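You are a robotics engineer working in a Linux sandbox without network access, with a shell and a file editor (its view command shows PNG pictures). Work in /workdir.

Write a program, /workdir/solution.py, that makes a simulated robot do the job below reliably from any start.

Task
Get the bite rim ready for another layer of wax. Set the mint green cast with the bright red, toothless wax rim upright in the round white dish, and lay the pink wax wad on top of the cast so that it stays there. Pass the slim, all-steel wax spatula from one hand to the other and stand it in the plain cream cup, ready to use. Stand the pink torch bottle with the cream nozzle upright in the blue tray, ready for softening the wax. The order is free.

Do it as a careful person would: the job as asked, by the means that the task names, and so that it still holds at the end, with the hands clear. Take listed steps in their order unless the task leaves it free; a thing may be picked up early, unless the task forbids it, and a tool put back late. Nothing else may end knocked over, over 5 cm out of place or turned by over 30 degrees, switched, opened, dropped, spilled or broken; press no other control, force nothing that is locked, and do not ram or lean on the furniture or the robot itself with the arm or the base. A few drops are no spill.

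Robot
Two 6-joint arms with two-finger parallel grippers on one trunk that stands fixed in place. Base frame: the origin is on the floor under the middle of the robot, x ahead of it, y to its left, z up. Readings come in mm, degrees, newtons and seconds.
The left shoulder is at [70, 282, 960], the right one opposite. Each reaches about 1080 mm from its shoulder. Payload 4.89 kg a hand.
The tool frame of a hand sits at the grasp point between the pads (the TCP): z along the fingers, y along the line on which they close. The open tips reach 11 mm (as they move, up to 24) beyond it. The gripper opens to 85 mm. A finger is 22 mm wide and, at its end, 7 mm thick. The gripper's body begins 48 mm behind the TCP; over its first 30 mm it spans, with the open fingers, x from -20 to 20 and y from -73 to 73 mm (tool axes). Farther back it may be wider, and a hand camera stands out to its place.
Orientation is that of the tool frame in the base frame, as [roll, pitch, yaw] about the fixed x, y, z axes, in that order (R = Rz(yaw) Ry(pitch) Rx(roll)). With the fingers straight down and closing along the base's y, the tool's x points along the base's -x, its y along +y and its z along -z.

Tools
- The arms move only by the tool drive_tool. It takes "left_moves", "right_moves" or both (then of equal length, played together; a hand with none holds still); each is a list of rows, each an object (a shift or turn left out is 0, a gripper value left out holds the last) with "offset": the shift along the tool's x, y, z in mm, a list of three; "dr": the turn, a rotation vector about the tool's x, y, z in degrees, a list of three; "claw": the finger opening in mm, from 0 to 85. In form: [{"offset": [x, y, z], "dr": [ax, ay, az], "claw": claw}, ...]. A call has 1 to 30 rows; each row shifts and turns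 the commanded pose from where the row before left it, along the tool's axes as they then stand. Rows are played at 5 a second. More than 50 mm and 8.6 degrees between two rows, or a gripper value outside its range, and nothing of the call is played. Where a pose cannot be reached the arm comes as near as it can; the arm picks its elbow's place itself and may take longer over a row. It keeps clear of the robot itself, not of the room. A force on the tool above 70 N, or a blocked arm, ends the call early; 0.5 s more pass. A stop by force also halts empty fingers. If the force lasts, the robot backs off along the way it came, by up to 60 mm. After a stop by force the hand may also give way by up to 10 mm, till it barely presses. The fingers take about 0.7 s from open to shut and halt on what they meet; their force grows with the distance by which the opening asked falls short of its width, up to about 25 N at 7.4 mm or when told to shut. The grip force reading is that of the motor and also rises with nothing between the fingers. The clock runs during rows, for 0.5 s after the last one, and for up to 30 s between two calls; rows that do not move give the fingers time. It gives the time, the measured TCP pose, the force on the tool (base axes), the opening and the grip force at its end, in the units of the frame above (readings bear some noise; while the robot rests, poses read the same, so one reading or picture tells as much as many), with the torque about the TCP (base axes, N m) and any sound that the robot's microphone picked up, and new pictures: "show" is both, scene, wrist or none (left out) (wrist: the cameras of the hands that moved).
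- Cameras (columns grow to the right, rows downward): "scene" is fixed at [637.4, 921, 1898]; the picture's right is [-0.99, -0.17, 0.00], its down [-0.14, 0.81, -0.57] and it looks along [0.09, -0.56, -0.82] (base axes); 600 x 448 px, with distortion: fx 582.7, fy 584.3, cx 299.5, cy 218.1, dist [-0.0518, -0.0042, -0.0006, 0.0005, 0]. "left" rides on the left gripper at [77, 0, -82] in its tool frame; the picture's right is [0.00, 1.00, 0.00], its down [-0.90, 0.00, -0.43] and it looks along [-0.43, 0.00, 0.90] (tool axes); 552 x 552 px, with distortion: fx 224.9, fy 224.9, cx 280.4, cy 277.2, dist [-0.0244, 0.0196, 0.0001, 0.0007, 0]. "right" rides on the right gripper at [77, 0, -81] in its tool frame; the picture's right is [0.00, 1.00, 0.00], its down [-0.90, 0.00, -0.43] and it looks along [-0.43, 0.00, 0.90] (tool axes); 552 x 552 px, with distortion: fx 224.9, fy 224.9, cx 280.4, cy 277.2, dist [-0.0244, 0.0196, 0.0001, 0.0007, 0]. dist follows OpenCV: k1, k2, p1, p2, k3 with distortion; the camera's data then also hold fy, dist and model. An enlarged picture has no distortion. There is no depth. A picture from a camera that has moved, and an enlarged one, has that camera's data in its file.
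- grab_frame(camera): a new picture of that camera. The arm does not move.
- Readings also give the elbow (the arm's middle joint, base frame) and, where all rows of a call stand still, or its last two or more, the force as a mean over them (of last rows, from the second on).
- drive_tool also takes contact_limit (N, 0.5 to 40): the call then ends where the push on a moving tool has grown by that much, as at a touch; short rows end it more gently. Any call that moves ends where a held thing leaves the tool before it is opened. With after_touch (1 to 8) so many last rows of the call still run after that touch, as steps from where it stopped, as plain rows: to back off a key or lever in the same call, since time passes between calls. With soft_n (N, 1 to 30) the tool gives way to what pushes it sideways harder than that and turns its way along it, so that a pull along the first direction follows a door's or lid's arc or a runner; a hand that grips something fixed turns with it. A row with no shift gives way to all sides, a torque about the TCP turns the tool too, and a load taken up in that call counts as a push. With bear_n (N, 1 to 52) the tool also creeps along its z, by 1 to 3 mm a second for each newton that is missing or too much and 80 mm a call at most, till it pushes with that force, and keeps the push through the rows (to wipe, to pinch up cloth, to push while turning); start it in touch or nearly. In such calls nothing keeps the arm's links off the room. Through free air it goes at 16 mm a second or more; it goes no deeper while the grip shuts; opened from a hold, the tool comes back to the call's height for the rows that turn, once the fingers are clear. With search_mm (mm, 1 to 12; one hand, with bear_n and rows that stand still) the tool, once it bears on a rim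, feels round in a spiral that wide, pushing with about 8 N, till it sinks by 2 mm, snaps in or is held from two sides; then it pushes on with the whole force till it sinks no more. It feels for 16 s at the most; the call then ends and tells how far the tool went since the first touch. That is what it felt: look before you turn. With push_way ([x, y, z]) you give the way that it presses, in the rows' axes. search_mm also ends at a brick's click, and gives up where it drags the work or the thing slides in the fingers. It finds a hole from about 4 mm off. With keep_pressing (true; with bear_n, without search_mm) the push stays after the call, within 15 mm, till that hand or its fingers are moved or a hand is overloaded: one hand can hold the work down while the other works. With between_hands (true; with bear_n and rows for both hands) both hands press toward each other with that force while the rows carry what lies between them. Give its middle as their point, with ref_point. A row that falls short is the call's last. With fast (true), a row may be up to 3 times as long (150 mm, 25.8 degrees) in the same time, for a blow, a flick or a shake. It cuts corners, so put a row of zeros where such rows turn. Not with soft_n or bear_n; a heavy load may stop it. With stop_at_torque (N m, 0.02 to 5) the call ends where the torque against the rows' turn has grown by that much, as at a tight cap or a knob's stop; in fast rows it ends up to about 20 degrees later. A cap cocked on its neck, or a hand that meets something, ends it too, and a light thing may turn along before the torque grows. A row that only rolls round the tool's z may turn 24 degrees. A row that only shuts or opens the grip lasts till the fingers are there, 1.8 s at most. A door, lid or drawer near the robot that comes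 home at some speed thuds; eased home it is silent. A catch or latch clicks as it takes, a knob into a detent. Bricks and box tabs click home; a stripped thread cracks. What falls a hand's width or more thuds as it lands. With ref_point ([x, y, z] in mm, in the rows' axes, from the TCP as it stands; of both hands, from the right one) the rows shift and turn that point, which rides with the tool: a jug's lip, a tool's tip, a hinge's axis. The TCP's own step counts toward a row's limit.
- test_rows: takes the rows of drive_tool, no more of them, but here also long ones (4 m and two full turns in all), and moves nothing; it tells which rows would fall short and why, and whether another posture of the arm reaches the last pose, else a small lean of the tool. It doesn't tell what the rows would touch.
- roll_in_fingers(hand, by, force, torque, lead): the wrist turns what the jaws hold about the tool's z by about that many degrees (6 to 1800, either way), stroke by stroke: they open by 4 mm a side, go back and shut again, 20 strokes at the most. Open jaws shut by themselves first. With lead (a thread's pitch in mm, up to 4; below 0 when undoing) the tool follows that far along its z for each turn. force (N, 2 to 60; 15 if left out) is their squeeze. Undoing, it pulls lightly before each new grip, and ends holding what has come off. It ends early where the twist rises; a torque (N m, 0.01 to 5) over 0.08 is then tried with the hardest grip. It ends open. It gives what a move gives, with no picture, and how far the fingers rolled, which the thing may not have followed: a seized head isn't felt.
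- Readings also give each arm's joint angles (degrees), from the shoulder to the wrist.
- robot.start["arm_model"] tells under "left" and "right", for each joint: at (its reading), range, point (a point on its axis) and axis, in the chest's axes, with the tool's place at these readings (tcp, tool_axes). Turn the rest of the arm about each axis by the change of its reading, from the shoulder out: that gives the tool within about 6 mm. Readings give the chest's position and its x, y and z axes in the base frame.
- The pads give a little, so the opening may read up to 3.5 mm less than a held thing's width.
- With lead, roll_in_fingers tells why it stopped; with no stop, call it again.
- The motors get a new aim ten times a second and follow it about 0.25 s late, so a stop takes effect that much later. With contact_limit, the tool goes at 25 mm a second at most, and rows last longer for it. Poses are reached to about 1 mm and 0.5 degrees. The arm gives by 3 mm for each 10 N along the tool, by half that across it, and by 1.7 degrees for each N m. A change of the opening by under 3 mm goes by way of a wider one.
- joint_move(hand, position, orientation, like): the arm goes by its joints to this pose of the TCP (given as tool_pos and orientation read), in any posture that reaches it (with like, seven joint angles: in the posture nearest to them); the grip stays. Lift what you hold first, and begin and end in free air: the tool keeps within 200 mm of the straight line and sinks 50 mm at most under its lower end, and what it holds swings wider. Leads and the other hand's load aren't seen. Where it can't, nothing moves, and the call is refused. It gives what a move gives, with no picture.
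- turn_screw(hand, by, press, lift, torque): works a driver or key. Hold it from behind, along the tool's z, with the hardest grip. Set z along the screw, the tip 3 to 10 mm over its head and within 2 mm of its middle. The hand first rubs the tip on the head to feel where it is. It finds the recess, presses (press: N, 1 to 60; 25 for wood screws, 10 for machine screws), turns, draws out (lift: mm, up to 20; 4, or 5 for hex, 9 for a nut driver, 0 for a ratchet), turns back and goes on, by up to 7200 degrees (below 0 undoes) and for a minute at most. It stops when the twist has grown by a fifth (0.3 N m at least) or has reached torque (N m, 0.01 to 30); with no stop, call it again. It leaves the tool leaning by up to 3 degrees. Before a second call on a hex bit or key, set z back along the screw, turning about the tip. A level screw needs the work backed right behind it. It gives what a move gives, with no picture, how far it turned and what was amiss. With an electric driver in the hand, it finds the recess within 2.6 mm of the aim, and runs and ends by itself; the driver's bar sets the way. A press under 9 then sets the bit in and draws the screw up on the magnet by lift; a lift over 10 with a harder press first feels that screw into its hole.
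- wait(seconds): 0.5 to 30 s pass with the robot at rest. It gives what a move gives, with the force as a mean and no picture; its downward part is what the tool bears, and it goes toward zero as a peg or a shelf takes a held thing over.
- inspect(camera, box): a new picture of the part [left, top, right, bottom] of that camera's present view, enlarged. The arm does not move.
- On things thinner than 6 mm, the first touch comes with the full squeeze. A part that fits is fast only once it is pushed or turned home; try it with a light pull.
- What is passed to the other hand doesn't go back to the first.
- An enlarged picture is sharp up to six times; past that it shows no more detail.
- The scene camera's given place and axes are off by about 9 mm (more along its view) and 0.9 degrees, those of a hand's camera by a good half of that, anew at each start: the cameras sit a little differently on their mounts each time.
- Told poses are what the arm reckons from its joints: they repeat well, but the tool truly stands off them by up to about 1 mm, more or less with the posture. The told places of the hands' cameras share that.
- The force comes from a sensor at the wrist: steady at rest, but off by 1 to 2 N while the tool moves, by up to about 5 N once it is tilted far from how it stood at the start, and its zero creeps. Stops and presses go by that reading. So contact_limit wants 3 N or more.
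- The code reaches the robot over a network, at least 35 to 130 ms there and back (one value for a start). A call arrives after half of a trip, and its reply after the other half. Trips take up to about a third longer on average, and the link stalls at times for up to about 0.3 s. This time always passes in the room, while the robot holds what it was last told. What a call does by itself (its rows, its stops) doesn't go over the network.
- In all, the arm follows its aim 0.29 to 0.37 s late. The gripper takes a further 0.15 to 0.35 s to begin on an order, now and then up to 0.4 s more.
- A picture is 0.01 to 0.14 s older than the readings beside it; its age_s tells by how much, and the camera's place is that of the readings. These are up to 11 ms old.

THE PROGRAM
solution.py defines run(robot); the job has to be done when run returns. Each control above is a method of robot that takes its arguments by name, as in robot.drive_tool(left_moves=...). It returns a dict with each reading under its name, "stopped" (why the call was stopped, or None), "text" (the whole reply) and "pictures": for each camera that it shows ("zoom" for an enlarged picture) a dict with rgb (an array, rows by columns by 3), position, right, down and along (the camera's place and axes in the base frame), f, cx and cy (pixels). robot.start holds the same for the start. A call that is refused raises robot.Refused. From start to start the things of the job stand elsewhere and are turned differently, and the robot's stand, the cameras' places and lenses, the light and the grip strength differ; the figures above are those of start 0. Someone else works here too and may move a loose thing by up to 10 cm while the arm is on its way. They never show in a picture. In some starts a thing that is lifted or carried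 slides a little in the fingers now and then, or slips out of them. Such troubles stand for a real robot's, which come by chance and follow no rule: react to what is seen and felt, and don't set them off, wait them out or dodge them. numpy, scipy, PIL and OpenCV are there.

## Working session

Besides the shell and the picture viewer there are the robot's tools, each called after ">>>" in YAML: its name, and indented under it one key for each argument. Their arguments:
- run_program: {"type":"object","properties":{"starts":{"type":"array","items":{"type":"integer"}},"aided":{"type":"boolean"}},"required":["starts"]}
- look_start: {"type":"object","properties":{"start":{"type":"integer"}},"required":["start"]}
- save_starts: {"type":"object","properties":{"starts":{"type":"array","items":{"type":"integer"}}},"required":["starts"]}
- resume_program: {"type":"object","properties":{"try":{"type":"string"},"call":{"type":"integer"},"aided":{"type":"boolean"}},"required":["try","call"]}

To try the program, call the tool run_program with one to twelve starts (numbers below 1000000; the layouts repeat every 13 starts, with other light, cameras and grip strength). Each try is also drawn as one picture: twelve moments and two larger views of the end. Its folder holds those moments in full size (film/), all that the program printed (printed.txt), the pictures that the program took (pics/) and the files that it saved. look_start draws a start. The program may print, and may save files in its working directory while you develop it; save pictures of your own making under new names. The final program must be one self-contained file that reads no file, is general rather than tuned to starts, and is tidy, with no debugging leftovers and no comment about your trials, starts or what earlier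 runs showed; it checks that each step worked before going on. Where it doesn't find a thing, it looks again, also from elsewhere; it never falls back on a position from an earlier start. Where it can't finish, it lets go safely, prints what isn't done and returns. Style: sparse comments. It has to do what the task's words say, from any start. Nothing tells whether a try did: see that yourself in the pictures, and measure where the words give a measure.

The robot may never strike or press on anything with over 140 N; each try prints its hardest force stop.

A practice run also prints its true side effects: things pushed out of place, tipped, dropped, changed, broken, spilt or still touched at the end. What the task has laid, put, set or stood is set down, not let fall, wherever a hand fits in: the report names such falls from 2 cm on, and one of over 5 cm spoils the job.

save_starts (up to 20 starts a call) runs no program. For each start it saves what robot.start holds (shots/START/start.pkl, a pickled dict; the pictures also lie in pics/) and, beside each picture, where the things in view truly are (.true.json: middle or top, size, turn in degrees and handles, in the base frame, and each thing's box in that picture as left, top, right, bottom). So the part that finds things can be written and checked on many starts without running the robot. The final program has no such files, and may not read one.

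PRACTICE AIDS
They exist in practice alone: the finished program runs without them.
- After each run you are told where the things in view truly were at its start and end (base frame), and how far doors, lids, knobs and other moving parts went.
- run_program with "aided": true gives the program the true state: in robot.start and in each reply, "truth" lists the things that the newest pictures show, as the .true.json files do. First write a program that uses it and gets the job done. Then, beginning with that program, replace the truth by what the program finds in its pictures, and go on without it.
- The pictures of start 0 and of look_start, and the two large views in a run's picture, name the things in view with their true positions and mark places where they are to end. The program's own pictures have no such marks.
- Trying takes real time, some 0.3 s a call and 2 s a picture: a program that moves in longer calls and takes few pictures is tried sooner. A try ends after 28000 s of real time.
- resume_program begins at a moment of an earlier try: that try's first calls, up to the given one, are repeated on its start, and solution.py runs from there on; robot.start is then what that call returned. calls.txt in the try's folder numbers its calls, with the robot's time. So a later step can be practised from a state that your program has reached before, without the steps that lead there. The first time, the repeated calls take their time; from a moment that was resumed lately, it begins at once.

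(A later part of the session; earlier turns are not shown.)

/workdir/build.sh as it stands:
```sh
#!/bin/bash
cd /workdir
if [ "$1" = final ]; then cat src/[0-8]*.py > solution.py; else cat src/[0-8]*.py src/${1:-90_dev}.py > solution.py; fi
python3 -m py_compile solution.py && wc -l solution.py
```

View /workdir/runs/018_start48/film.png

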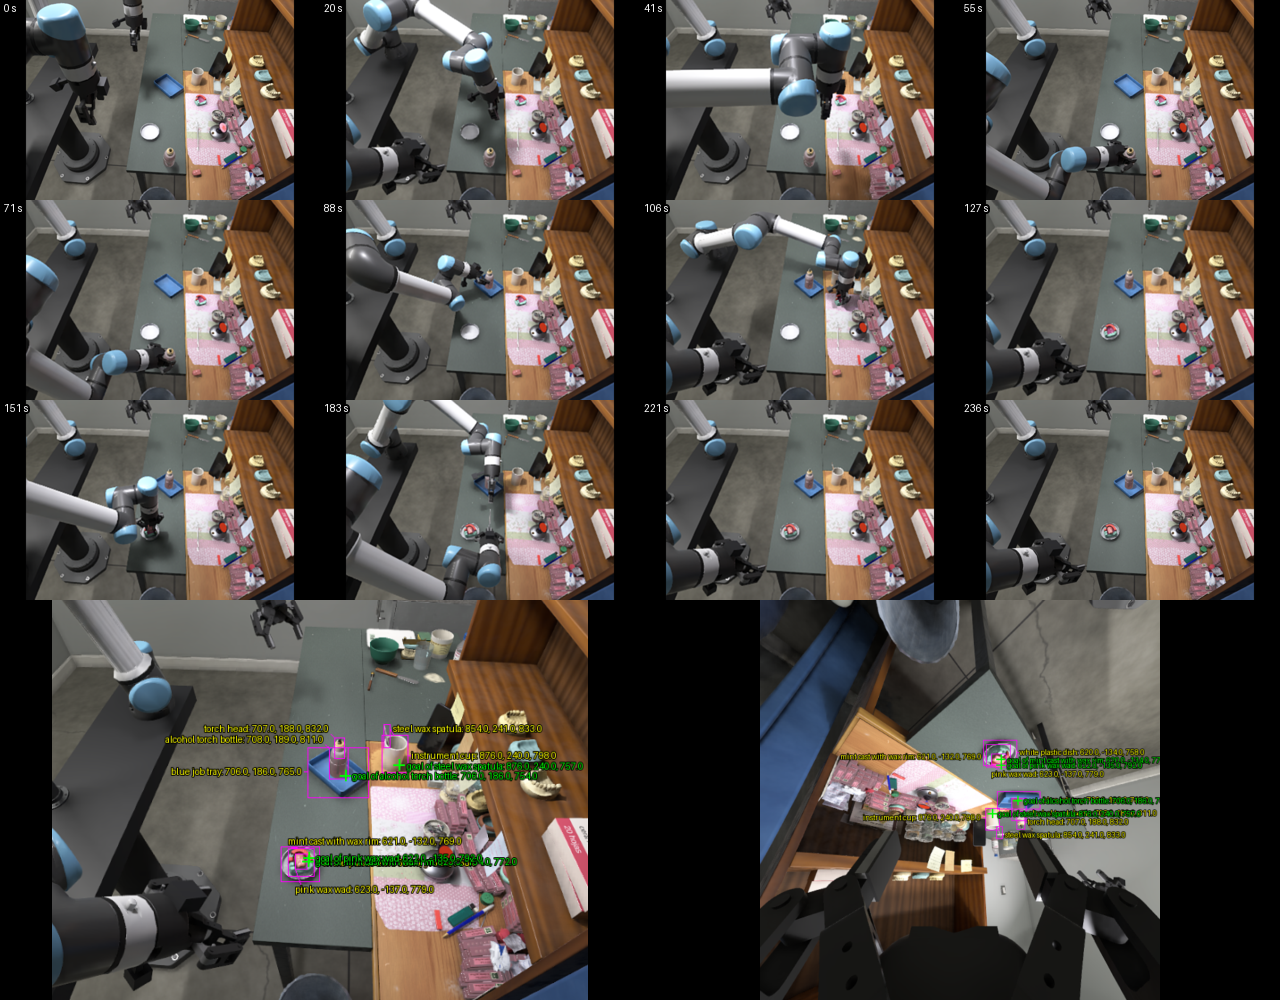

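```bash
cd /workdir && ./build.sh final && wc -l solution.py && awk 'length>120{print FILENAME": "FNR": "length}' solution.py && cat solution.py | sed -n 1,330p
```

```text
1316 solution.py
1316 solution.py
solution.py: 275: 121
solution.py: 276: 122
solution.py: 280: 128
solution.py: 383: 121
solution.py: 423: 129
solution.py: 494: 123
solution.py: 745: 126
solution.py: 794: 122
solution.py: 812: 123
solution.py: 904: 123
solution.py: 1124: 122
solution.py: 1176: 122
"""Set out a bite rim for its next layer of wax: cast, wax wad, spatula and torch.

Lengths are in mm and angles in degrees, in the base frame.
A tool pose is [x, y, z, yaw, tilt, lean]; with tilt and lean 0 the fingers point down.
A thing's place is [x, y, z of its foot, yaw].
"""
import contextlib
import itertools
from collections import namedtuple

import cv2
import numpy as np
from scipy import ndimage
from scipy.optimize import least_squares, minimize
from scipy.spatial.distance import cdist
from scipy.spatial.transform import Rotation

TOP = 750.0
ROD = 165
DOWN = np.diag([-1.0, 1.0, -1.0])

# Upright prisms: half length, half width, corner radius, height.
SIZE = {
    "cast": (8, 8, 26, 31),
    "wad": (9, 2, 11, 20),
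    "spatula": (80, 0, 3, 6),
    "torch": (0, 0, 26, 149),
    "dish": (0, 0, 47, 16),
    "cup": (0, 0, 34, 95),
    "tray": (72, 47, 8, 30),
}

HOMES = {"torch": "tray", "cast": "dish", "wad": "cast", "spatula": "cup"}
# Where a thing's foot comes to rest, from the foot of what takes it and in that one's axes.
SEAT = {"tray": (0, 0, 4), "dish": (0, 0, 4), "cast": (-3, -3, 17), "cup": (0, 0, 5)}

# What stands at the back of the bench, from the middle of the wooden board's front edge:
# x, y, half depth, half width, corner radius, bottom, top.
FURNITURE = np.array([
    [165, -69, 0, 0, 44, 0, 40],        # spirit lamp
    [172, -55, 0, 20, 22, 0, 95],       # its flame and the spoon above
    [170, 25, 0, 0, 34, 0, 62],         # tin of burs
    [152, -209, 6, 24, 0, 0, 6],        # wax strip
    [200, -215, 45, 45, 0, 0, 14],      # pens and lighter
    [285, 0, 100, 400, 0, 0, 42],       # front row of cases
    [315, 0, 100, 400, 0, 0, 400],      # piles behind them
    [213, 370, 0, 0, 48, 0, 160],       # phone
    [282, 0, 100, 420, 0, 212, 900],    # shelf with its notes
    [285, 400, 100, 20, 0, 0, 900],     # its side walls
    [285, -440, 100, 60, 0, 0, 900],
], float)


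class Trouble(Exception):
    """A step did not work; the hands are to be cleared and the step tried afresh."""


class Elsewhere(Trouble):
    """A thing has turned up some way from where it was expected."""


def wrap(angle, period=360):
    return (angle + period / 2) % period - period / 2


def heading(yaw):
    yaw = np.radians(yaw)
    return np.stack([np.cos(yaw), np.sin(yaw), np.zeros_like(yaw)], -1)


def turned(points, yaw):
    return np.asarray(points, float) @ Rotation.from_euler("z", yaw, degrees=True).as_matrix().T


def ramp(x, zero, one):
    return np.clip((x - zero) / (one - zero), 0, 1)


def distance_to_prisms(points, prisms):
    """Signed distance to the nearest of the prisms [x, y, yaw, half x, half y, radius, bottom, top]."""
    nearest = np.full(points.shape[:-1], np.inf)
    for x, y, yaw, half_x, half_y, radius, bottom, top in prisms:
        c, s, _ = heading(yaw)
        dx, dy, z = points[..., 0] - x, points[..., 1] - y, points[..., 2]
        u, v = np.abs(c * dx + s * dy) - half_x, np.abs(c * dy - s * dx) - half_y
        side = np.hypot(np.maximum(u, 0), np.maximum(v, 0)) + np.minimum(np.maximum(u, v), 0) - radius
        rise = np.maximum(z - top, bottom - z)
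        gap = np.hypot(np.maximum(side, 0), np.maximum(rise, 0)) + np.minimum(np.maximum(side, rise), 0)
        nearest = np.minimum(nearest, gap)
    return nearest


def furniture(bench):
    return [(bench[0] + x, bench[1] + y, 0, hx, hy, r, TOP + z0 if z0 else 0, TOP + z1)
            for x, y, hx, hy, r, z0, z1 in FURNITURE]


def on_worktop(xy, bench, margin):
    """Whether the points lie on the free part of the table or the board."""
    x, y = xy[..., 0] - bench[0], xy[..., 1] - bench[1]
    table = (x > margin - 280) & (x < 10) & (y > margin - 280) & (y < 620)
    board = (x > 0) & (y > margin - 400) & (y < 520) & (x < 185)
    foot = np.concatenate([xy[..., :2], np.full(x.shape + (1,), TOP + 2)], -1)
    return (table | board) & (distance_to_prisms(foot, furniture(bench)) > margin)


def tip_reach(opening):
    """How far the finger tips stand beyond the TCP."""
    return np.interp(opening, [0, 20, 40, 60, 85], [24.7, 25, 23.5, 20, 12])


def hand_spheres(opening):
    """The gripper as spheres [x, y, z, radius] in the tool frame."""
    tip, y = tip_reach(opening), opening / 2
    crank_y, crank_z = np.interp(opening, [0, 85], [50, 62]), np.interp(opening, [0, 85], [-66, -88])
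    quarter = [(7, y + 4, tip - 4, 4.5), (4, y + 7, tip - 14, 8), (4, y + 7, tip - 28, 8),
               (6, y + 6, tip - 46, 12), (6, y + 20, tip - 52, 15), (6, crank_y, crank_z + 16, 15),
               (6, crank_y, crank_z, 16), (1, 17, -69, 21)]
    paired = [(sx * x, sy * y, z, r) for x, y, z, r in quarter for sx in (1, -1) for sy in (1, -1)]
    body = [(0, 0, z, 42) for z in (-115, -155, -195)] + [(0, 0, -255, 50)]
    box = [(-42, 0, -95, 20), (-42, 0, -113, 20)]
    camera = [(55, 0, -108, 10), (82, 0, -95, 21)]
    return np.array(paired + body + box + camera, float)


# ---------------------------------------------------------------- seeing

class View:
    """An undistorted picture with its camera; fix is the camera's error in place and angle, gain its white balance."""

    def __init__(self, picture, fix, gain=1.0, blockers=()):
        self.picture, self.gain = picture, gain
        axes = np.array([picture["right"], picture["down"], picture["along"]], float).T
        self.eye = picture["position"] + axes @ fix[:3]
        self.axes = axes @ Rotation.from_rotvec(fix[3:], degrees=True).as_matrix()
        self.f, self.centre = picture["f"], np.array([picture["cx"], picture["cy"]])
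        self.blockers, self.maps = blockers, {}

    def pixel(self, points):
        seen = (np.asarray(points, float) - self.eye) @ self.axes
        return self.centre + self.f * seen[..., :2] / np.maximum(seen[..., 2:], 1.0)

    def point(self, pixels, z):
        rays = np.concatenate([(pixels - self.centre) / self.f, np.ones((len(pixels), 1))], 1) @ self.axes.T
        return self.eye + rays * (z - self.eye[2]) / rays[:, 2:]

    def map(self, name):
        """Per pixel: a log brightness, or how well it fits a colour (0 to 1); NaN where the robot hides it."""
        if not self.maps:
            log = np.log(cv2.GaussianBlur(np.float32(self.picture["rgb"] * self.gain), (0, 0), 0.8) + 6)
            hidden = np.zeros(log.shape[:2], np.uint8)
            circle = heading(np.arange(0, 360, 30))
            ball = np.concatenate([circle, np.roll(circle, 1, 1), np.roll(circle, 2, 1)])
            for *centre, radius in self.blockers:
                if (centre - self.eye) @ self.axes[:, 2] > radius + 8:
                    outline = self.pixel(centre + ball * (radius + 2))
                    cv2.fillConvexPoly(hidden, cv2.convexHull(np.int32(outline)), 1)
            log[hidden > 0] = np.nan
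            a, b = log[..., 0] - log[..., 1], log[..., 2] - log[..., 1]
            # An overexposed red or blue reads paler than it is.
            clipped = ramp(np.float32(self.picture["rgb"]), 240, 250)
            a += 0.6 * np.maximum(a - 0.1, 0) * clipped[..., 0]
            b += 1.5 * np.maximum(b - 0.06, 0) * clipped[..., 2] * (a < 0)
            self.maps = {"a": a, "b": b, "green": log[..., 1].copy(), "pale": log.min(2)}
        if name not in self.maps:
            self.maps[name] = COLOURS[name](self.maps["a"], self.maps["b"]).astype(np.float32)
        return self.maps[name]

    def flat(self, name, grid, offset):
        """The map sampled at the grid's places, shifted by offset (z from the floor)."""
        frame = np.array([grid.across, grid.along, np.append(grid.corner, 0) + offset - self.eye]) @ self.axes
        lens = np.array([[self.f, 0, self.centre[0]], [0, self.f, self.centre[1]], [0, 0, 1]])
        return cv2.warpPerspective(self.map(name), lens @ frame.T, grid.shape[::-1],
                                   flags=cv2.INTER_LINEAR | cv2.WARP_INVERSE_MAP, borderValue=np.nan)


class Grid:
    """Level places around a centre; the row number grows along yaw."""

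    def __init__(self, centre, half, step, yaw=0.0):
        count = np.ceil(np.broadcast_to(half, 2) / step).astype(int)
        self.shape, self.step = tuple(2 * count + 1), step
        self.along, self.across = step * heading(yaw), step * heading(yaw + 90)
        self.corner = centre[:2] - (count[0] * self.along + count[1] * self.across)[:2]

    def place(self, row, column):
        return self.corner + np.multiply.outer(row, self.along[:2]) + np.multiply.outer(column, self.across[:2])

    def places(self):
        return self.place(*np.indices(self.shape))

    def peaks(self, score, apart):
        score = np.nan_to_num(score)
        highest = cv2.dilate(score, np.ones((int(apart / self.step) | 1,) * 2))
        return [(self.place(row, column), float(score[row, column]))
                for row, column in np.argwhere((score == highest) & (score > max(0.3 * score.max(), 0.02)))]


# a = log(red / green), b = log(blue / green)
COLOURS = {
    "red": lambda a, b: ramp(a, 0.3, 0.6) * ramp(b / np.maximum(a, 0.1), 0.4, 0.25) * ramp(b, -0.3, -0.17),
    "magenta": lambda a, b: ramp(a, 0.18, 0.35) * ramp(b / np.maximum(a, 0.1), 0.22, 0.38),
    "wax": lambda a, b: ramp(a, 0.12, 0.26) * ramp(a, 0.68, 0.56) * ramp(np.abs(b + 0.01), 0.12, 0.06),
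    "palate": lambda a, b: np.maximum(COLOURS["magenta"](a, b), COLOURS["wax"](a, b)),
    "mint": lambda a, b: ramp(a, -0.11, -0.19) * ramp(b, 0.12, 0.04),
    "blue": lambda a, b: ramp(b - a, 0.2, 0.35) * ramp(b, 0.08, 0.16),
    "rose": lambda a, b: ramp(a, 0.0, 0.06) * ramp(a, 0.5, 0.35) * ramp(np.abs(b - 0.015), 0.085, 0.045),
    "cream": lambda a, b: ramp(a, -0.04, 0.0) * ramp(a, 0.22, 0.14) * ramp(b, 0.02, -0.02) * ramp(b, -0.25, -0.16),
    "white": lambda a, b: ramp(np.abs(a + 0.01), 0.05, 0.03) * ramp(np.abs(b - 0.025), 0.07, 0.045),
    "wood": lambda a, b: ramp(b, -0.12, -0.22) * ramp(a, -0.02, 0.06),
    "steel": lambda a, b: ramp(a, -0.065, -0.04) * ramp(a, 0.45, 0.3) * ramp(b, -0.22, -0.12) * ramp(b - a, 0.2, 0.12),
    "table": lambda a, b: ramp(np.abs(a + 0.1), 0.07, 0.045) * ramp(np.abs(b + 0.02), 0.1, 0.06),
}


def outline(half_x, half_y, radius):
    ring = heading(np.arange(9, 360, 18))[:, :2]
    return ring * radius + np.sign(ring) * [half_x, half_y]


def slices(colour, polygon, bottom, top, taper=1.0, step=2.5):
    count = int(np.ceil((top - bottom) / step)) + 1
    return [(z, colour, np.array(polygon, float) * k)
            for z, k in zip(np.linspace(bottom, top, count), np.linspace(1, taper, count))]


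def mirrored(half):
    return half + [(x, -y) for x, y in reversed(half)]


CAST_BASE = mirrored([(-29.5, 18), (-26, 27), (-18, 30.5), (-2, 31.5), (10, 28.5), (20, 21.5), (27, 10), (29.5, 2)])
CAST_RIM = [(-12, -31), (0, -29.5), (10, -26.5), (20, -20), (27, -11), (29, -2), (28, 6), (23, 15),
            (14, 6), (17, -3), (15, -10), (9, -17), (0, -20), (-13, -22)]

# Level slices (height, colour, outline), to be painted from the bottom up.
MODELS = {name: sorted(parts, key=lambda part: part[0]) for name, parts in {
    "cast": slices("mint", CAST_BASE, 0, 10, 0.98)
    + slices("mint", mirrored([(-29, 18), (-25, 26), (-12, 28), (8, 22), (20, 10)]), 12, 17, 0.97)
    + slices("palate", [(-13, -25), (-20, 14), (10, 14), (19, 3), (19, -8), (8, -20)], 17.1, 17.1)
    + slices("red", CAST_RIM, 13, 30.5)
    + slices("red", [(-3, 15), (0, 27), (10, 24), (7, 13)], 14, 30.5)
    + slices("mint", outline(5, 0, 6) + [-15, 20], 18, 28)
    + slices("mint", outline(0, 0, 4) + [11, 14], 18, 28),
    "wad": [(z, "wax", outline(9, 2, 11 - inset)) for z, inset in
            ((0.5, 5), (2, 2.5), (5, 0.8), (8, 0), (12, 0), (15, 0.8), (18, 2.5), (19.5, 5))],
    "tray": slices("blue", outline(70, 45, 8), 0, 30, 1.03, 10),
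    "torch": slices("rose", outline(0, 0, 22), 1, 5, 1.14, 4) + slices("rose", outline(0, 0, 25), 9, 84, step=8)
    + slices("rose", outline(0, 0, 25), 85, 102, 0.7, 4)
    + slices("cream", outline(0, 0, 14), 104, 118, step=4) + slices("wood", outline(0, 0, 12), 120, 124, 0.8),
}.items()}
SYMMETRY = {"cast": 360, "wad": 180, "tray": 180, "spatula": 180, "torch": 0, "dish": 0, "cup": 0}
RINGS = {"dish": (46, 16), "cup": (31.7, 95)}
# A sighting counts from the first score on; from the second on, no better one is looked for.
SURE = {"cast": 0.55, "wad": 0.6, "tray": 0.55, "torch": 0.62, "dish": 0.55, "cup": 0.6, "spatula": 0.62}
CERTAIN = 0.76


class Painter:
    """Paints a thing's model over a patch of a view and says how well the colours agree."""

    def __init__(self, view, name, place):
        self.view, model = view, MODELS[name]
        self.colours = sorted({colour for _, colour, _ in model})
        self.points = np.concatenate([np.column_stack([polygon, np.full(len(polygon), z)]) for z, _, polygon in model])
        ends = np.cumsum([len(polygon) for _, _, polygon in model])
        self.parts = [(end - len(polygon), end, self.colours.index(colour) + 1)
                      for end, (_, colour, polygon) in zip(ends, model)]
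        radius = np.hypot(self.points[:, 0], self.points[:, 1]).max() + 22
        box = view.pixel(place[:3] + np.array(list(itertools.product(
            (-radius, radius), (-radius, radius), (0, self.points[:, 2].max())))))
        size = view.picture["rgb"].shape[1::-1]
        self.origin, end = np.clip(box.min(0), -100, size), np.clip(box.max(0), 0, np.add(size, 100))
        self.scale = 150 / max(np.sqrt(np.prod(np.maximum(end - self.origin, 1))), 75)
        self.shape = tuple(np.maximum((end - self.origin) * self.scale, 2).astype(int))[::-1]
        shrink = np.array([[self.scale, 0, -self.scale * self.origin[0]], [0, self.scale, -self.scale * self.origin[1]]])
        maps = [cv2.warpAffine(view.map(colour), shrink, self.shape[::-1], borderValue=np.nan) for colour in self.colours]
        self.seen = ~np.isnan(maps[0])
        self.maps = np.nan_to_num([np.full_like(maps[0], 0.5), *maps])
        if name == "wad":  # highlights leave holes in its colour
            self.maps[1] = cv2.morphologyEx(self.maps[1], cv2.MORPH_CLOSE, cv2.getStructuringElement(cv2.MORPH_ELLIPSE, (9, 9)))
        self.gain = (2 * self.maps - 1) * self.seen

    def labels(self, place):
        pixels = (self.view.pixel(turned(self.points, place[3]) + place[:3]) - self.origin) * self.scale
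        pixels = np.int32(np.clip(pixels, -2000, 2000) * 16)
        labels = np.zeros(self.shape, np.uint8)
        for start, end, label in self.parts:
            cv2.fillPoly(labels, [pixels[start:end]], label, shift=4)
        return labels

    def misfit(self, place):
        return -float(np.take_along_axis(self.gain, self.labels(place)[None], 0).sum())

    def score(self, place):
        labels = self.labels(place)
        inside = labels > 0
        if (inside & self.seen).sum() < 0.5 * inside.sum() + 10:
            return 0.0
        around = (cv2.dilate(labels, np.ones((13, 13))) > 0) & (cv2.dilate(labels, np.ones((5, 5))) == 0) & self.seen
        parts = [((labels == i) & self.seen, self.maps[i]) for i in range(1, len(self.maps))]
        fit = np.average([fits[part].mean() if part.any() else 0 for part, fits in parts],
                         weights=[np.sqrt(part.sum()) for part, _ in parts])
        spill = max(parts, key=lambda pair: pair[0].sum())[1][around].mean() if around.any() else 0
        return float(fit * (1 - 0.7 * spill))


def settle(cost, start, moves, rounds=(1.0, -0.4), tries=120):
    """The nearby minimum of cost, from start along the given moves."""
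    moves = np.array(moves, float)
    simplex = np.vstack([np.zeros(len(moves)), np.eye(len(moves))])
    for size in rounds:
        start = start + minimize(lambda x: cost(start + x @ moves), simplex[0], method="Nelder-Mead", options={
            "initial_simplex": size * simplex, "xatol": 0.04, "fatol": np.inf, "maxfev": tries}).x @ moves
    return start


def fit_model(view, name, place):
    painter = Painter(view, name, place)
    moves = np.array([[4, 0, 0, 0], [0, 4, 0, 0], [0, 0, 0, 10]][:3 if SYMMETRY[name] else 2])
    starts = [settle(painter.misfit, np.append(place[:3], yaw), moves, [1.8], 30)
              for yaw in range(0, SYMMETRY[name] or 1, 45)]
    place = settle(painter.misfit, min(starts, key=painter.misfit), moves)
    return place, painter.score(place)


def mean_seen(layers, least=0.5):
    """The mean over the layers that are not hidden; it counts for less where many are."""
    layers = np.array(layers)
    return np.nansum(layers, 0) / np.maximum((~np.isnan(layers)).sum(0), least * len(layers))
```

```bash
cd /workdir && sed -n 330,720p solution.py
```

```text
def on_circle(view, colour, grid, radius, z, count=8):
    """How much of a level circle about each of the grid's places shows the colour."""
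    return mean_seen([view.flat(colour, grid, radius * way + [0, 0, z])
                      for way in heading(np.arange(count) * 360 / count)], 0.6)


def blob_score(view, name, grid, z):
    def ring(colour, radius, height, count=8):
        return on_circle(view, colour, grid, radius, z + height, count)

    if name == "cast":
        return np.sqrt(ring("red", 20, 26, 16) * ring("mint", 26, 10, 16)) * (0.6 + 2 * ring("palate", 6, 17))
    if name == "wad":
        return (ring("wax", 3, 10, 4) + ring("wax", 9, 10)) / 2 - ring("wax", 29, 10, 12)
    if name == "tray":
        return sum(ring("blue", radius, 15, 16) for radius in (25, 50, 62)) / 3 * (1 - ring("blue", 110, 15, 16))
    body = sum(ring("rose", 20, height) for height in (3, 30, 60, 85)) / 4
    return body * (0.3 + ring("wood", 8, 122) + ring("cream", 10, 111)) * (1.2 - ring("rose", 40, 0, 12)) / 2


def ring_score(view, name, grid, z):
    """How clearly a bright rim of the thing's radius shows at the thing's height, around the thing's colour."""
    radius, height = RINGS[name]
    layers = []
    for way in heading(np.arange(0, 360, 9)):
        inner, rim, outer = (view.flat("pale", grid, (radius + d) * way + [0, 0, z + height]) for d in (-3.5, 0, 3))
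        layer = np.clip((rim - outer) / 0.15, -0.5, 1) + 0.1 * np.clip(rim - outer, 0, 1)
        layers.append(layer if name == "dish" else (layer + np.clip((rim - inner) / 0.1, -0.5, 1)) / 2)
    if name == "dish":
        return (mean_seen(layers, 0.45) * ramp(on_circle(view, "white", grid, radius - 6, z + height, 20), 0.1, 0.6)
                * ramp(on_circle(view, "white", grid, radius + 16, z + height / 2, 20), 0.9, 0.4))
    wall = sum(on_circle(view, "cream", grid, 0.7 * radius, z + share * height) for share in (0.25, 0.6, 1)) / 3
    return mean_seen(layers, 0.7) * ramp(wall, 0.2, 0.7)


def fit_ring(view, name, place):
    for half, step in ((6, 1.0), (1.5, 0.25)):
        grid = Grid(place, half, step)
        score = ndimage.gaussian_filter(ring_score(view, name, grid, place[2]), 0.5 / step)
        place = np.append(grid.place(*np.unravel_index(score.argmax(), score.shape)), [place[2], 0])
    return place, float(score.max())


def line_score(view, name, grid, z):
    """How clearly a slim rod of the spatula's length lies along the grid's rows."""
    def span(mm):
        return int(mm / grid.step) | 1

    bright = view.flat("green", grid, [0, 0, z + 3])
    hidden = np.isnan(bright)
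    bright = cv2.blur(np.nan_to_num(bright, nan=5), (1, span(12)))
    ridge = sum(cv2.morphologyEx(bright, kind, np.ones((1, span(8)))) for kind in (cv2.MORPH_BLACKHAT, cv2.MORPH_TOPHAT))
    steel = cv2.blur(np.nan_to_num(view.flat("steel", grid, [0, 0, z + 3])), (span(4), span(6)))
    ridge = np.clip(cv2.blur(ridge, (span(4), 1)) / 0.16, 0, 1) * ramp(steel, 0.3, 0.7)
    ridge[cv2.dilate(np.uint8(hidden), np.ones((span(12), span(8)))) > 0] = 0
    rod, longer = (cv2.blur(ridge, (1, span(length)), borderType=cv2.BORDER_CONSTANT) for length in (163, 215))
    beyond = (215 * longer - 163 * rod) / 52
    flanks = (np.roll(rod, span(9), 1) + np.roll(rod, -span(9), 1)) / 2
    return rod - 0.6 * beyond - 0.6 * flanks


def fit_rod(view, name, place):
    """The spatula's line first, then its ends; along it all edges run lengthwise, and both sides look alike."""
    def strip(colour, grid):
        return view.flat(colour, grid, [0, 0, place[2] + 3])

    def slopes(grid):
        return np.gradient(cv2.GaussianBlur(strip("green", grid), (0, 0), 0.8))

    def aligned(yaw):
        grid = Grid(place, (70, 14), 0.5, yaw)
        across = np.clip(np.nan_to_num(slopes(grid)[1]), -0.1, 0.1)
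        edges = np.abs(cv2.blur(across, (1, 61))).mean(0)
        column = np.convolve(edges, np.ones(15), "same").argmax()
        near = np.abs(np.arange(len(edges)) - column) <= 8
        centre = np.average(np.nonzero(near)[0], weights=edges[near] + 1e-9)
        return edges[near].sum(), np.append(grid.place(grid.shape[0] // 2, centre), [place[2], yaw])

    for turns in (np.arange(-9, 10, 1.5), np.arange(-1.5, 1.6, 0.25)):
        place = max((aligned(place[3] + turn) for turn in turns), key=lambda pair: pair[0])[1]
        grid = Grid(place, (150, 4.5), 0.5, place[3])
        along, across = np.abs(slopes(grid))
        grain = ramp(np.convolve((across - along).mean(1), np.ones(5) / 5, "same"), 0, 0.015)
        row = np.convolve(np.nan_to_num(grain - 0.5), np.ones(2 * ROD), "same").argmax()
        place = np.append(grid.place(row, grid.shape[1] // 2), place[2:])
    offset = np.abs(np.arange(len(grain)) - row) / 2
    body, beyond = np.nan_to_num(grain[offset < 80]), np.nan_to_num(grain[(offset > 88) & (offset < 105)], nan=0.5)
    grid = Grid(place, (70, 11), 1.0, place[3])
    sides = [strip(colour, grid) for colour in ("a", "b", "green")]
    unlike = np.nan_to_num([side[:, :4].mean(1) - side[:, -4:].mean(1) for side in sides]).mean(1) / [0.1, 0.1, 0.8]
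    steel = np.nan_to_num(strip("steel", grid)[:, 10:13]).mean()
    return place, float(body.mean() * (1 - 0.6 * beyond.mean()) * ramp(np.linalg.norm(unlike), 1.2, 0.5) * ramp(steel, 0.3, 0.7))


def detect(view, name, bench, centre, half):
    """Likely places for the thing within half of centre and at its height, with their scores, the best first."""
    if name == "spatula":
        rough, fit, count = line_score, fit_rod, 8
        grids = {yaw: Grid(centre, 1.4 * half + np.array([115, 14]), 1.5, yaw) for yaw in np.arange(0, 180, 2.0)}
    else:
        rough, fit, count = (ring_score, fit_ring, 3) if name in RINGS else (blob_score, fit_model, 4)
        grids = {0: Grid(centre, half, 2.0 if name in RINGS else 3.0)}
    peaks = [(np.append(xy, [centre[2], yaw]), score) for yaw, grid in grids.items()
             for xy, score in grid.peaks(rough(view, name, grid, centre[2]), 30)]
    starts = []
    for place, _ in sorted(peaks, key=lambda pair: -pair[1]):
        if (len(starts) < count and np.abs(place[:2] - centre[:2]).max() <= half and on_worktop(place, bench, 12)
                and all(np.linalg.norm((place - other)[:2]) > 20 for other in starts)):
            starts.append(place)
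    fits = [fit(view, name, place) for place in starts]
    return sorted([pair for pair in fits if on_worktop(pair[0], bench, 8)], key=lambda pair: -pair[1])


def filled(view, cup):
    """The share of the cup's mouth that shows sharp edges; an empty cup is smooth inside."""
    grid = Grid(cup, 28, 0.5)
    bright = cv2.GaussianBlur(view.flat("green", grid, [0, 0, cup[2] + RINGS["cup"][1]]), (0, 0), 1)
    mouth = np.linalg.norm(grid.places() - cup[:2], axis=-1) < 25
    return float((np.hypot(*np.gradient(bright))[mouth] > 0.035).mean())


def white_balance(view, table):
    """The gains that give the table around this spot its grey green."""
    grid = Grid(table, (40, 270), 4.0)
    a, b = (np.nanmedian(view.flat(name, grid, [0, 0, TOP])) for name in "ab")
    return view.gain * np.exp(np.nan_to_num([-0.09 - a, 0, -0.015 - b]))


def find_bench(views):
    """The middle of the wooden board's front edge, and how well the views bear it out."""
    grid = Grid(np.array([780.0, 0.0]), (260, 300), 3.0)

    def band(colour, xs, ys):
        return mean_seen([view.flat(colour, grid, [x, y, TOP]) for view in views for x in xs for y in ys], 0.3)

    edge = np.arange(-260, 400, 30)
    front = band("wood", [5], edge) * band("table", [-5, -30], edge)
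    depth = np.arange(15, 150, 15)
    ends = (band("wood", depth, [394, 380]) * band("table", depth, [406, 420])
            + band("wood", depth, [-394, -380]) * (1 - band("wood", depth, [-406, -420]))) / 2
    score = ndimage.gaussian_filter(front * (0.2 + ends), 1)
    return grid.place(*np.unravel_index(score.argmax(), score.shape)), float(score.max())


def matching_pixels(first, second, grid):
    """Pairs of pixels that show the same spot of the worktop."""
    patch, shift = 18, 32
    pictures, valid = [], 1
    for view in (first, second):
        flat = view.flat("green", grid, [0, 0, TOP + 1])
        valid = valid & cv2.erode(np.uint8(~np.isnan(flat)), np.ones((2 * patch + 5,) * 2))
        flat = np.nan_to_num(flat, nan=5)
        pictures.append(cv2.GaussianBlur(flat, (0, 0), 1) - cv2.GaussianBlur(flat, (0, 0), 6))
    reach = patch + shift
    mask = np.pad(valid[reach:-reach, reach:-reach], reach)
    corners = cv2.goodFeaturesToTrack(pictures[0], 300, 0.02, 12, mask=mask, blockSize=15)
    pairs = []
    for x, y in [] if corners is None else corners.reshape(-1, 2).astype(int):
        match = cv2.matchTemplate(pictures[1][y - reach:y + reach + 1, x - reach:x + reach + 1],
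                                  pictures[0][y - patch:y + patch + 1, x - patch:x + patch + 1], cv2.TM_CCOEFF_NORMED)
        i, j = np.unravel_index(match.argmax(), match.shape)
        if match[i, j] > 0.8 and 0 < min(i, j) and max(i, j) < 2 * shift:
            di, dj = ((p - q) / (2 * (p + q - 2 * m) - 1e-9) for p, m, q in (match[i - 1:i + 2, j], match[i, j - 1:j + 2]))
            spots = grid.place(y, x), grid.place(y + i + di - shift, x + j + dj - shift)
            pairs.append([view.pixel(np.append(spot, TOP + 1)) for view, spot in zip((first, second), spots)])
    return np.array(pairs).reshape(-1, 2, 2)


def calibrate(views, centre):
    """The camera error that makes its views of the worktop agree, and the fewest agreeing spots of any view."""
    grid = Grid(centre, (130, 210), 0.6)
    fix = np.zeros(6)
    for _ in range(2):
        fixed = [View(view.picture, fix, view.gain, view.blockers) for view in views]
        pairs = {(i, j): matching_pixels(fixed[i], fixed[j], grid)
                 for i, j in itertools.combinations(range(len(views)), 2)}

        def gaps(x):
            cameras = [View(view.picture, x) for view in views]
            return [(cameras[i].point(pixels[:, 0], TOP + 1) - cameras[j].point(pixels[:, 1], TOP + 1))[:, :2]
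                    for (i, j), pixels in pairs.items()]

        for scale in (3, 0.4):
            fix = least_squares(lambda x: np.r_[np.concatenate(gaps(x)).ravel(), x[:3] / 10, x[3:]], fix,
                                loss="cauchy", f_scale=scale).x
    agree = {pair: (np.linalg.norm(gap, axis=1) < 1).sum() for pair, gap in zip(pairs, gaps(fix))}
    return fix, min(sum(count for pair, count in agree.items() if i in pair) for i in range(len(views)))


# ---------------------------------------------------------------- moving

# A held thing: its foot and the spheres of its outline in the tool frame, its yaw against the hand's, its width.
Load = namedtuple("Load", "name foot turn spheres width")


def ask(robot, control, **arguments):
    try:
        return getattr(robot, control)(**arguments)
    except robot.Refused as refusal:
        raise Trouble(f"{control} was refused: {refusal}") from refusal


def cheapest(options, surcharge):
    """Of the (price, option) pairs, the option that costs least with its surcharge, and that cost."""
    chosen, least = None, np.inf
    for price, option in sorted(options, key=lambda pair: pair[0]):
        if price >= least:
            break
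        cost = price + surcharge(option)
        if cost < least:
            chosen, least = option, cost
    return chosen, least


def attitude(poses):
    angles = np.asarray(poses, float)[..., [4, 5, 3]] * [-1, 1, 1]
    matrices = Rotation.from_euler("yxz", angles.reshape(-1, 3), degrees=True).as_matrix()
    return matrices.reshape(angles.shape + (3,)) @ DOWN


def pose_with(point, angles, in_tool):
    """The pose with these angles that brings the spot in_tool to the point."""
    pose = np.r_[point, angles].astype(float)
    return shifted(pose, -attitude(pose) @ in_tool)


def shifted(pose, shift):
    return pose + np.r_[shift, 0, 0, 0]


def raised(pose, height):
    return shifted(pose, [0, 0, height])


def backed(pose, distance):
    return shifted(pose, -distance * attitude(pose)[:, 2])


def between(waypoints, step, turn=8.0):
    poses = [waypoints[0]]
    for a, b in zip(waypoints, waypoints[1:]):
        count = np.ceil(max(np.linalg.norm((b - a)[:3]) / step, np.abs(b - a)[3:].sum() / turn) - 1e-3)
        poses.extend(np.linspace(a, b, int(count) + 1)[1:])
    return np.array(poses)


def in_base(poses, spheres):
    centres = poses[..., None, :3] + spheres[:, :3] @ np.swapaxes(attitude(poses), -1, -2)
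    return np.concatenate([centres, np.broadcast_to(spheres[:, 3:], centres.shape[:-1] + (1,))], -1)


def arm_at(sign, poses):
    """For each pose the spheres of wrist and forearm, and how far (in mm or degrees) the arm is from its limits."""
    axes = attitude(poses)
    shoulder = np.array([60.0, 420 * sign, 960])
    wrist = poses[:, :3] - 242 * axes[..., 2] - shoulder
    bearing = np.degrees(np.arctan2(wrist[:, 1], wrist[:, 0])
                         + sign * np.arcsin(134 / np.maximum(np.hypot(wrist[:, 0], wrist[:, 1]), 134)))
    ahead, aside = heading(bearing), heading(bearing + 90)
    link = np.cross(aside, axes[..., 2])
    bend = np.linalg.norm(link, axis=1)
    knuckle = wrist + 100 * link / bend[:, None]
    far, high = (knuckle * ahead).sum(1), knuckle[:, 2]
    span = np.hypot(far, high)
    rise = np.arctan2(high, far) + np.arccos(np.clip((span ** 2 + 425 ** 2 - 392 ** 2) / (850 * span), -1, 1))
    elbow = 425 * (ahead * np.cos(rise)[:, None] + np.outer(np.sin(rise), [0, 0, 1]))
    outer = knuckle + 127 * sign * aside
    centres = [wrist, knuckle, (knuckle + outer) / 2] + [outer + k * (elbow - outer) for k in np.linspace(0, 1, 6)]
    spheres = np.concatenate([shoulder + np.stack(centres, 1), np.full((len(poses), len(centres), 1), 52.0)], -1)
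    roll = np.degrees(np.arctan2((link * axes[..., 1]).sum(1), (link * axes[..., 0]).sum(1)))
    roll = wrap(roll - (poses[:, 3] - bearing)) + poses[:, 3] - bearing
    over_table = shoulder[2] + high - TOP - 92
    return spheres, np.min([808 - span, span - 200, 168 - np.abs(roll), 100 * (bend - 0.35), over_table], 0)


class Hand:
    """One arm with its gripper and camera."""

    def __init__(self, robot, readings, side):
        self.robot, self.readings, self.side = robot, readings, side
        self.sign = 1 if side == "left" else -1
        self.yaw, self.load, self.fix, self.gain = 0.0, None, np.zeros(6), 1.0
        self.first_picture, self.first_pose = robot.start["pictures"][side], self.pose

    @property
    def pose(self):
        axes = Rotation.from_euler("xyz", self.readings[self.side + "_orientation"], degrees=True).as_matrix()
        back, lean, yaw = Rotation.from_matrix(axes @ DOWN).as_euler("yxz", degrees=True)
        return np.r_[self.readings[self.side + "_tool_pos"], self.yaw + wrap(yaw - self.yaw), -back, lean]

    @property
    def opening(self):
        return self.readings[self.side + "_opening"]

    @property
    def load_place(self):
        return np.r_[self.pose[:3] + attitude(self.pose) @ self.load.foot, self.pose[3] + self.load.turn]

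    def holds(self, width):
        return self.readings[self.side + "_grasp_force"] > 3 and self.opening > max(0.6 * width - 2, 0.8)

    def spheres(self, poses=None, opening=None, loaded=True):
        """Hand, load and arm as spheres in the base frame, and the arm's slack, for each of the poses."""
        poses = np.atleast_2d(self.pose if poses is None else poses)
        own = hand_spheres(self.opening if opening is None else opening)
        if self.load and loaded:
            own = np.vstack([own, self.load.spheres])
        arm, slack = arm_at(self.sign, poses)
        return np.concatenate([in_base(poses, own), arm], 1), slack

    def camera(self):
        """The camera as it stands now, without a picture."""
        first, turn = self.first_picture, attitude(self.pose) @ attitude(self.first_pose).T
        return View({**first, **{axis: turn @ first[axis] for axis in ("right", "down", "along")},
                     "position": self.pose[:3] + turn @ (first["position"] - self.first_pose[:3])}, self.fix)

    def play(self, rows, **options):
        reply = ask(self.robot, "drive_tool", **{self.side + "_moves": rows}, **options)
        self.readings.update(reply)
        self.yaw = self.pose[3]
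        return reply["stopped"]

    def follow(self, waypoints, step, claw=None, **options):
        """Drives through the waypoints; returns whether a touch ended the move."""
        poses = between([self.pose, *waypoints], step)
        axes = attitude(poses)
        rows = [{"offset": (axes[i].T @ (poses[i + 1] - poses[i])[:3]).tolist(),
                 "dr": Rotation.from_matrix(axes[i].T @ axes[i + 1]).as_rotvec(degrees=True).tolist()}
                for i in range(len(poses) - 1)] + [{"offset": [0, 0, 0]}]
        if claw is not None:
            rows[0]["claw"] = float(claw)
        for first in range(0, len(rows), 30):
            aim = poses[min(first + 30, len(poses) - 1)]
            self.yaw = (self.yaw + aim[3]) / 2
            stopped = self.play(rows[first:first + 30], **options)
            if self.load and not self.holds(self.load.width):
                raise Trouble(f"the {self.load.name} slipped from the {self.side} hand")
            if stopped and ("blocked" in stopped or "left the tool" in stopped or "contact_limit" not in options):
                raise Trouble(f"the {self.side} arm was {stopped}")
            if stopped:
                return True
            if np.abs(self.pose - aim).max() > 8:
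                raise Trouble(f"the {self.side} arm fell short of its aim")
        return False

    def go(self, *waypoints, step=45, claw=None):
        self.follow(waypoints, min(step, 28) if self.load else step, claw)

    def feel(self, goal, step=8, limit=4):
        """A slow straight move that ends at a touch; returns whether there was one."""
        return self.follow([goal], step, contact_limit=limit)

    def grip(self, opening):
        self.play([{"claw": float(np.clip(opening, 0, 85))}, {"offset": [0, 0, 0]}])

    def let_go(self, room):
        self.load = None
        self.grip(self.opening + room)


class Bench:
    """What is known of the bench and its things, and the ways between them."""

    def __init__(self, hands):
        self.hands, self.origin, self.places = hands, None, {}

    def other(self, hand):
        return next(other for other in self.hands if other is not hand)

    def depth_in(self, home, place):
        """How far the place lies inside the outline of the home."""
        return -float(distance_to_prisms(np.append(place[:2], TOP), [self.prism(home)[:6] + (0, 2 * TOP)]))

    def floor(self, name, place):
        """The height of what lies under the thing at this place."""
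        for home in ("cast", "dish", "tray"):
            if name in HOMES and home != name and home in self.places and self.depth_in(home, place) > 8:
                return self.places[home][2] + SEAT[home][2]
        return TOP + (place[0] > self.origin[0])

    def prism(self, name):
        x, y, z, yaw = self.places[name]
        half_x, half_y, radius, height = SIZE[name]
        if name == "spatula" and "cup" in self.places and self.depth_in("cup", (x, y)) > 0:
            half_x, radius, height = 0, 60, 165
        return x, y, yaw, half_x, half_y, radius, TOP, z + height

    def prisms(self, skip=()):
        skip = set(skip) | {hand.load.name for hand in self.hands if hand.load}
```

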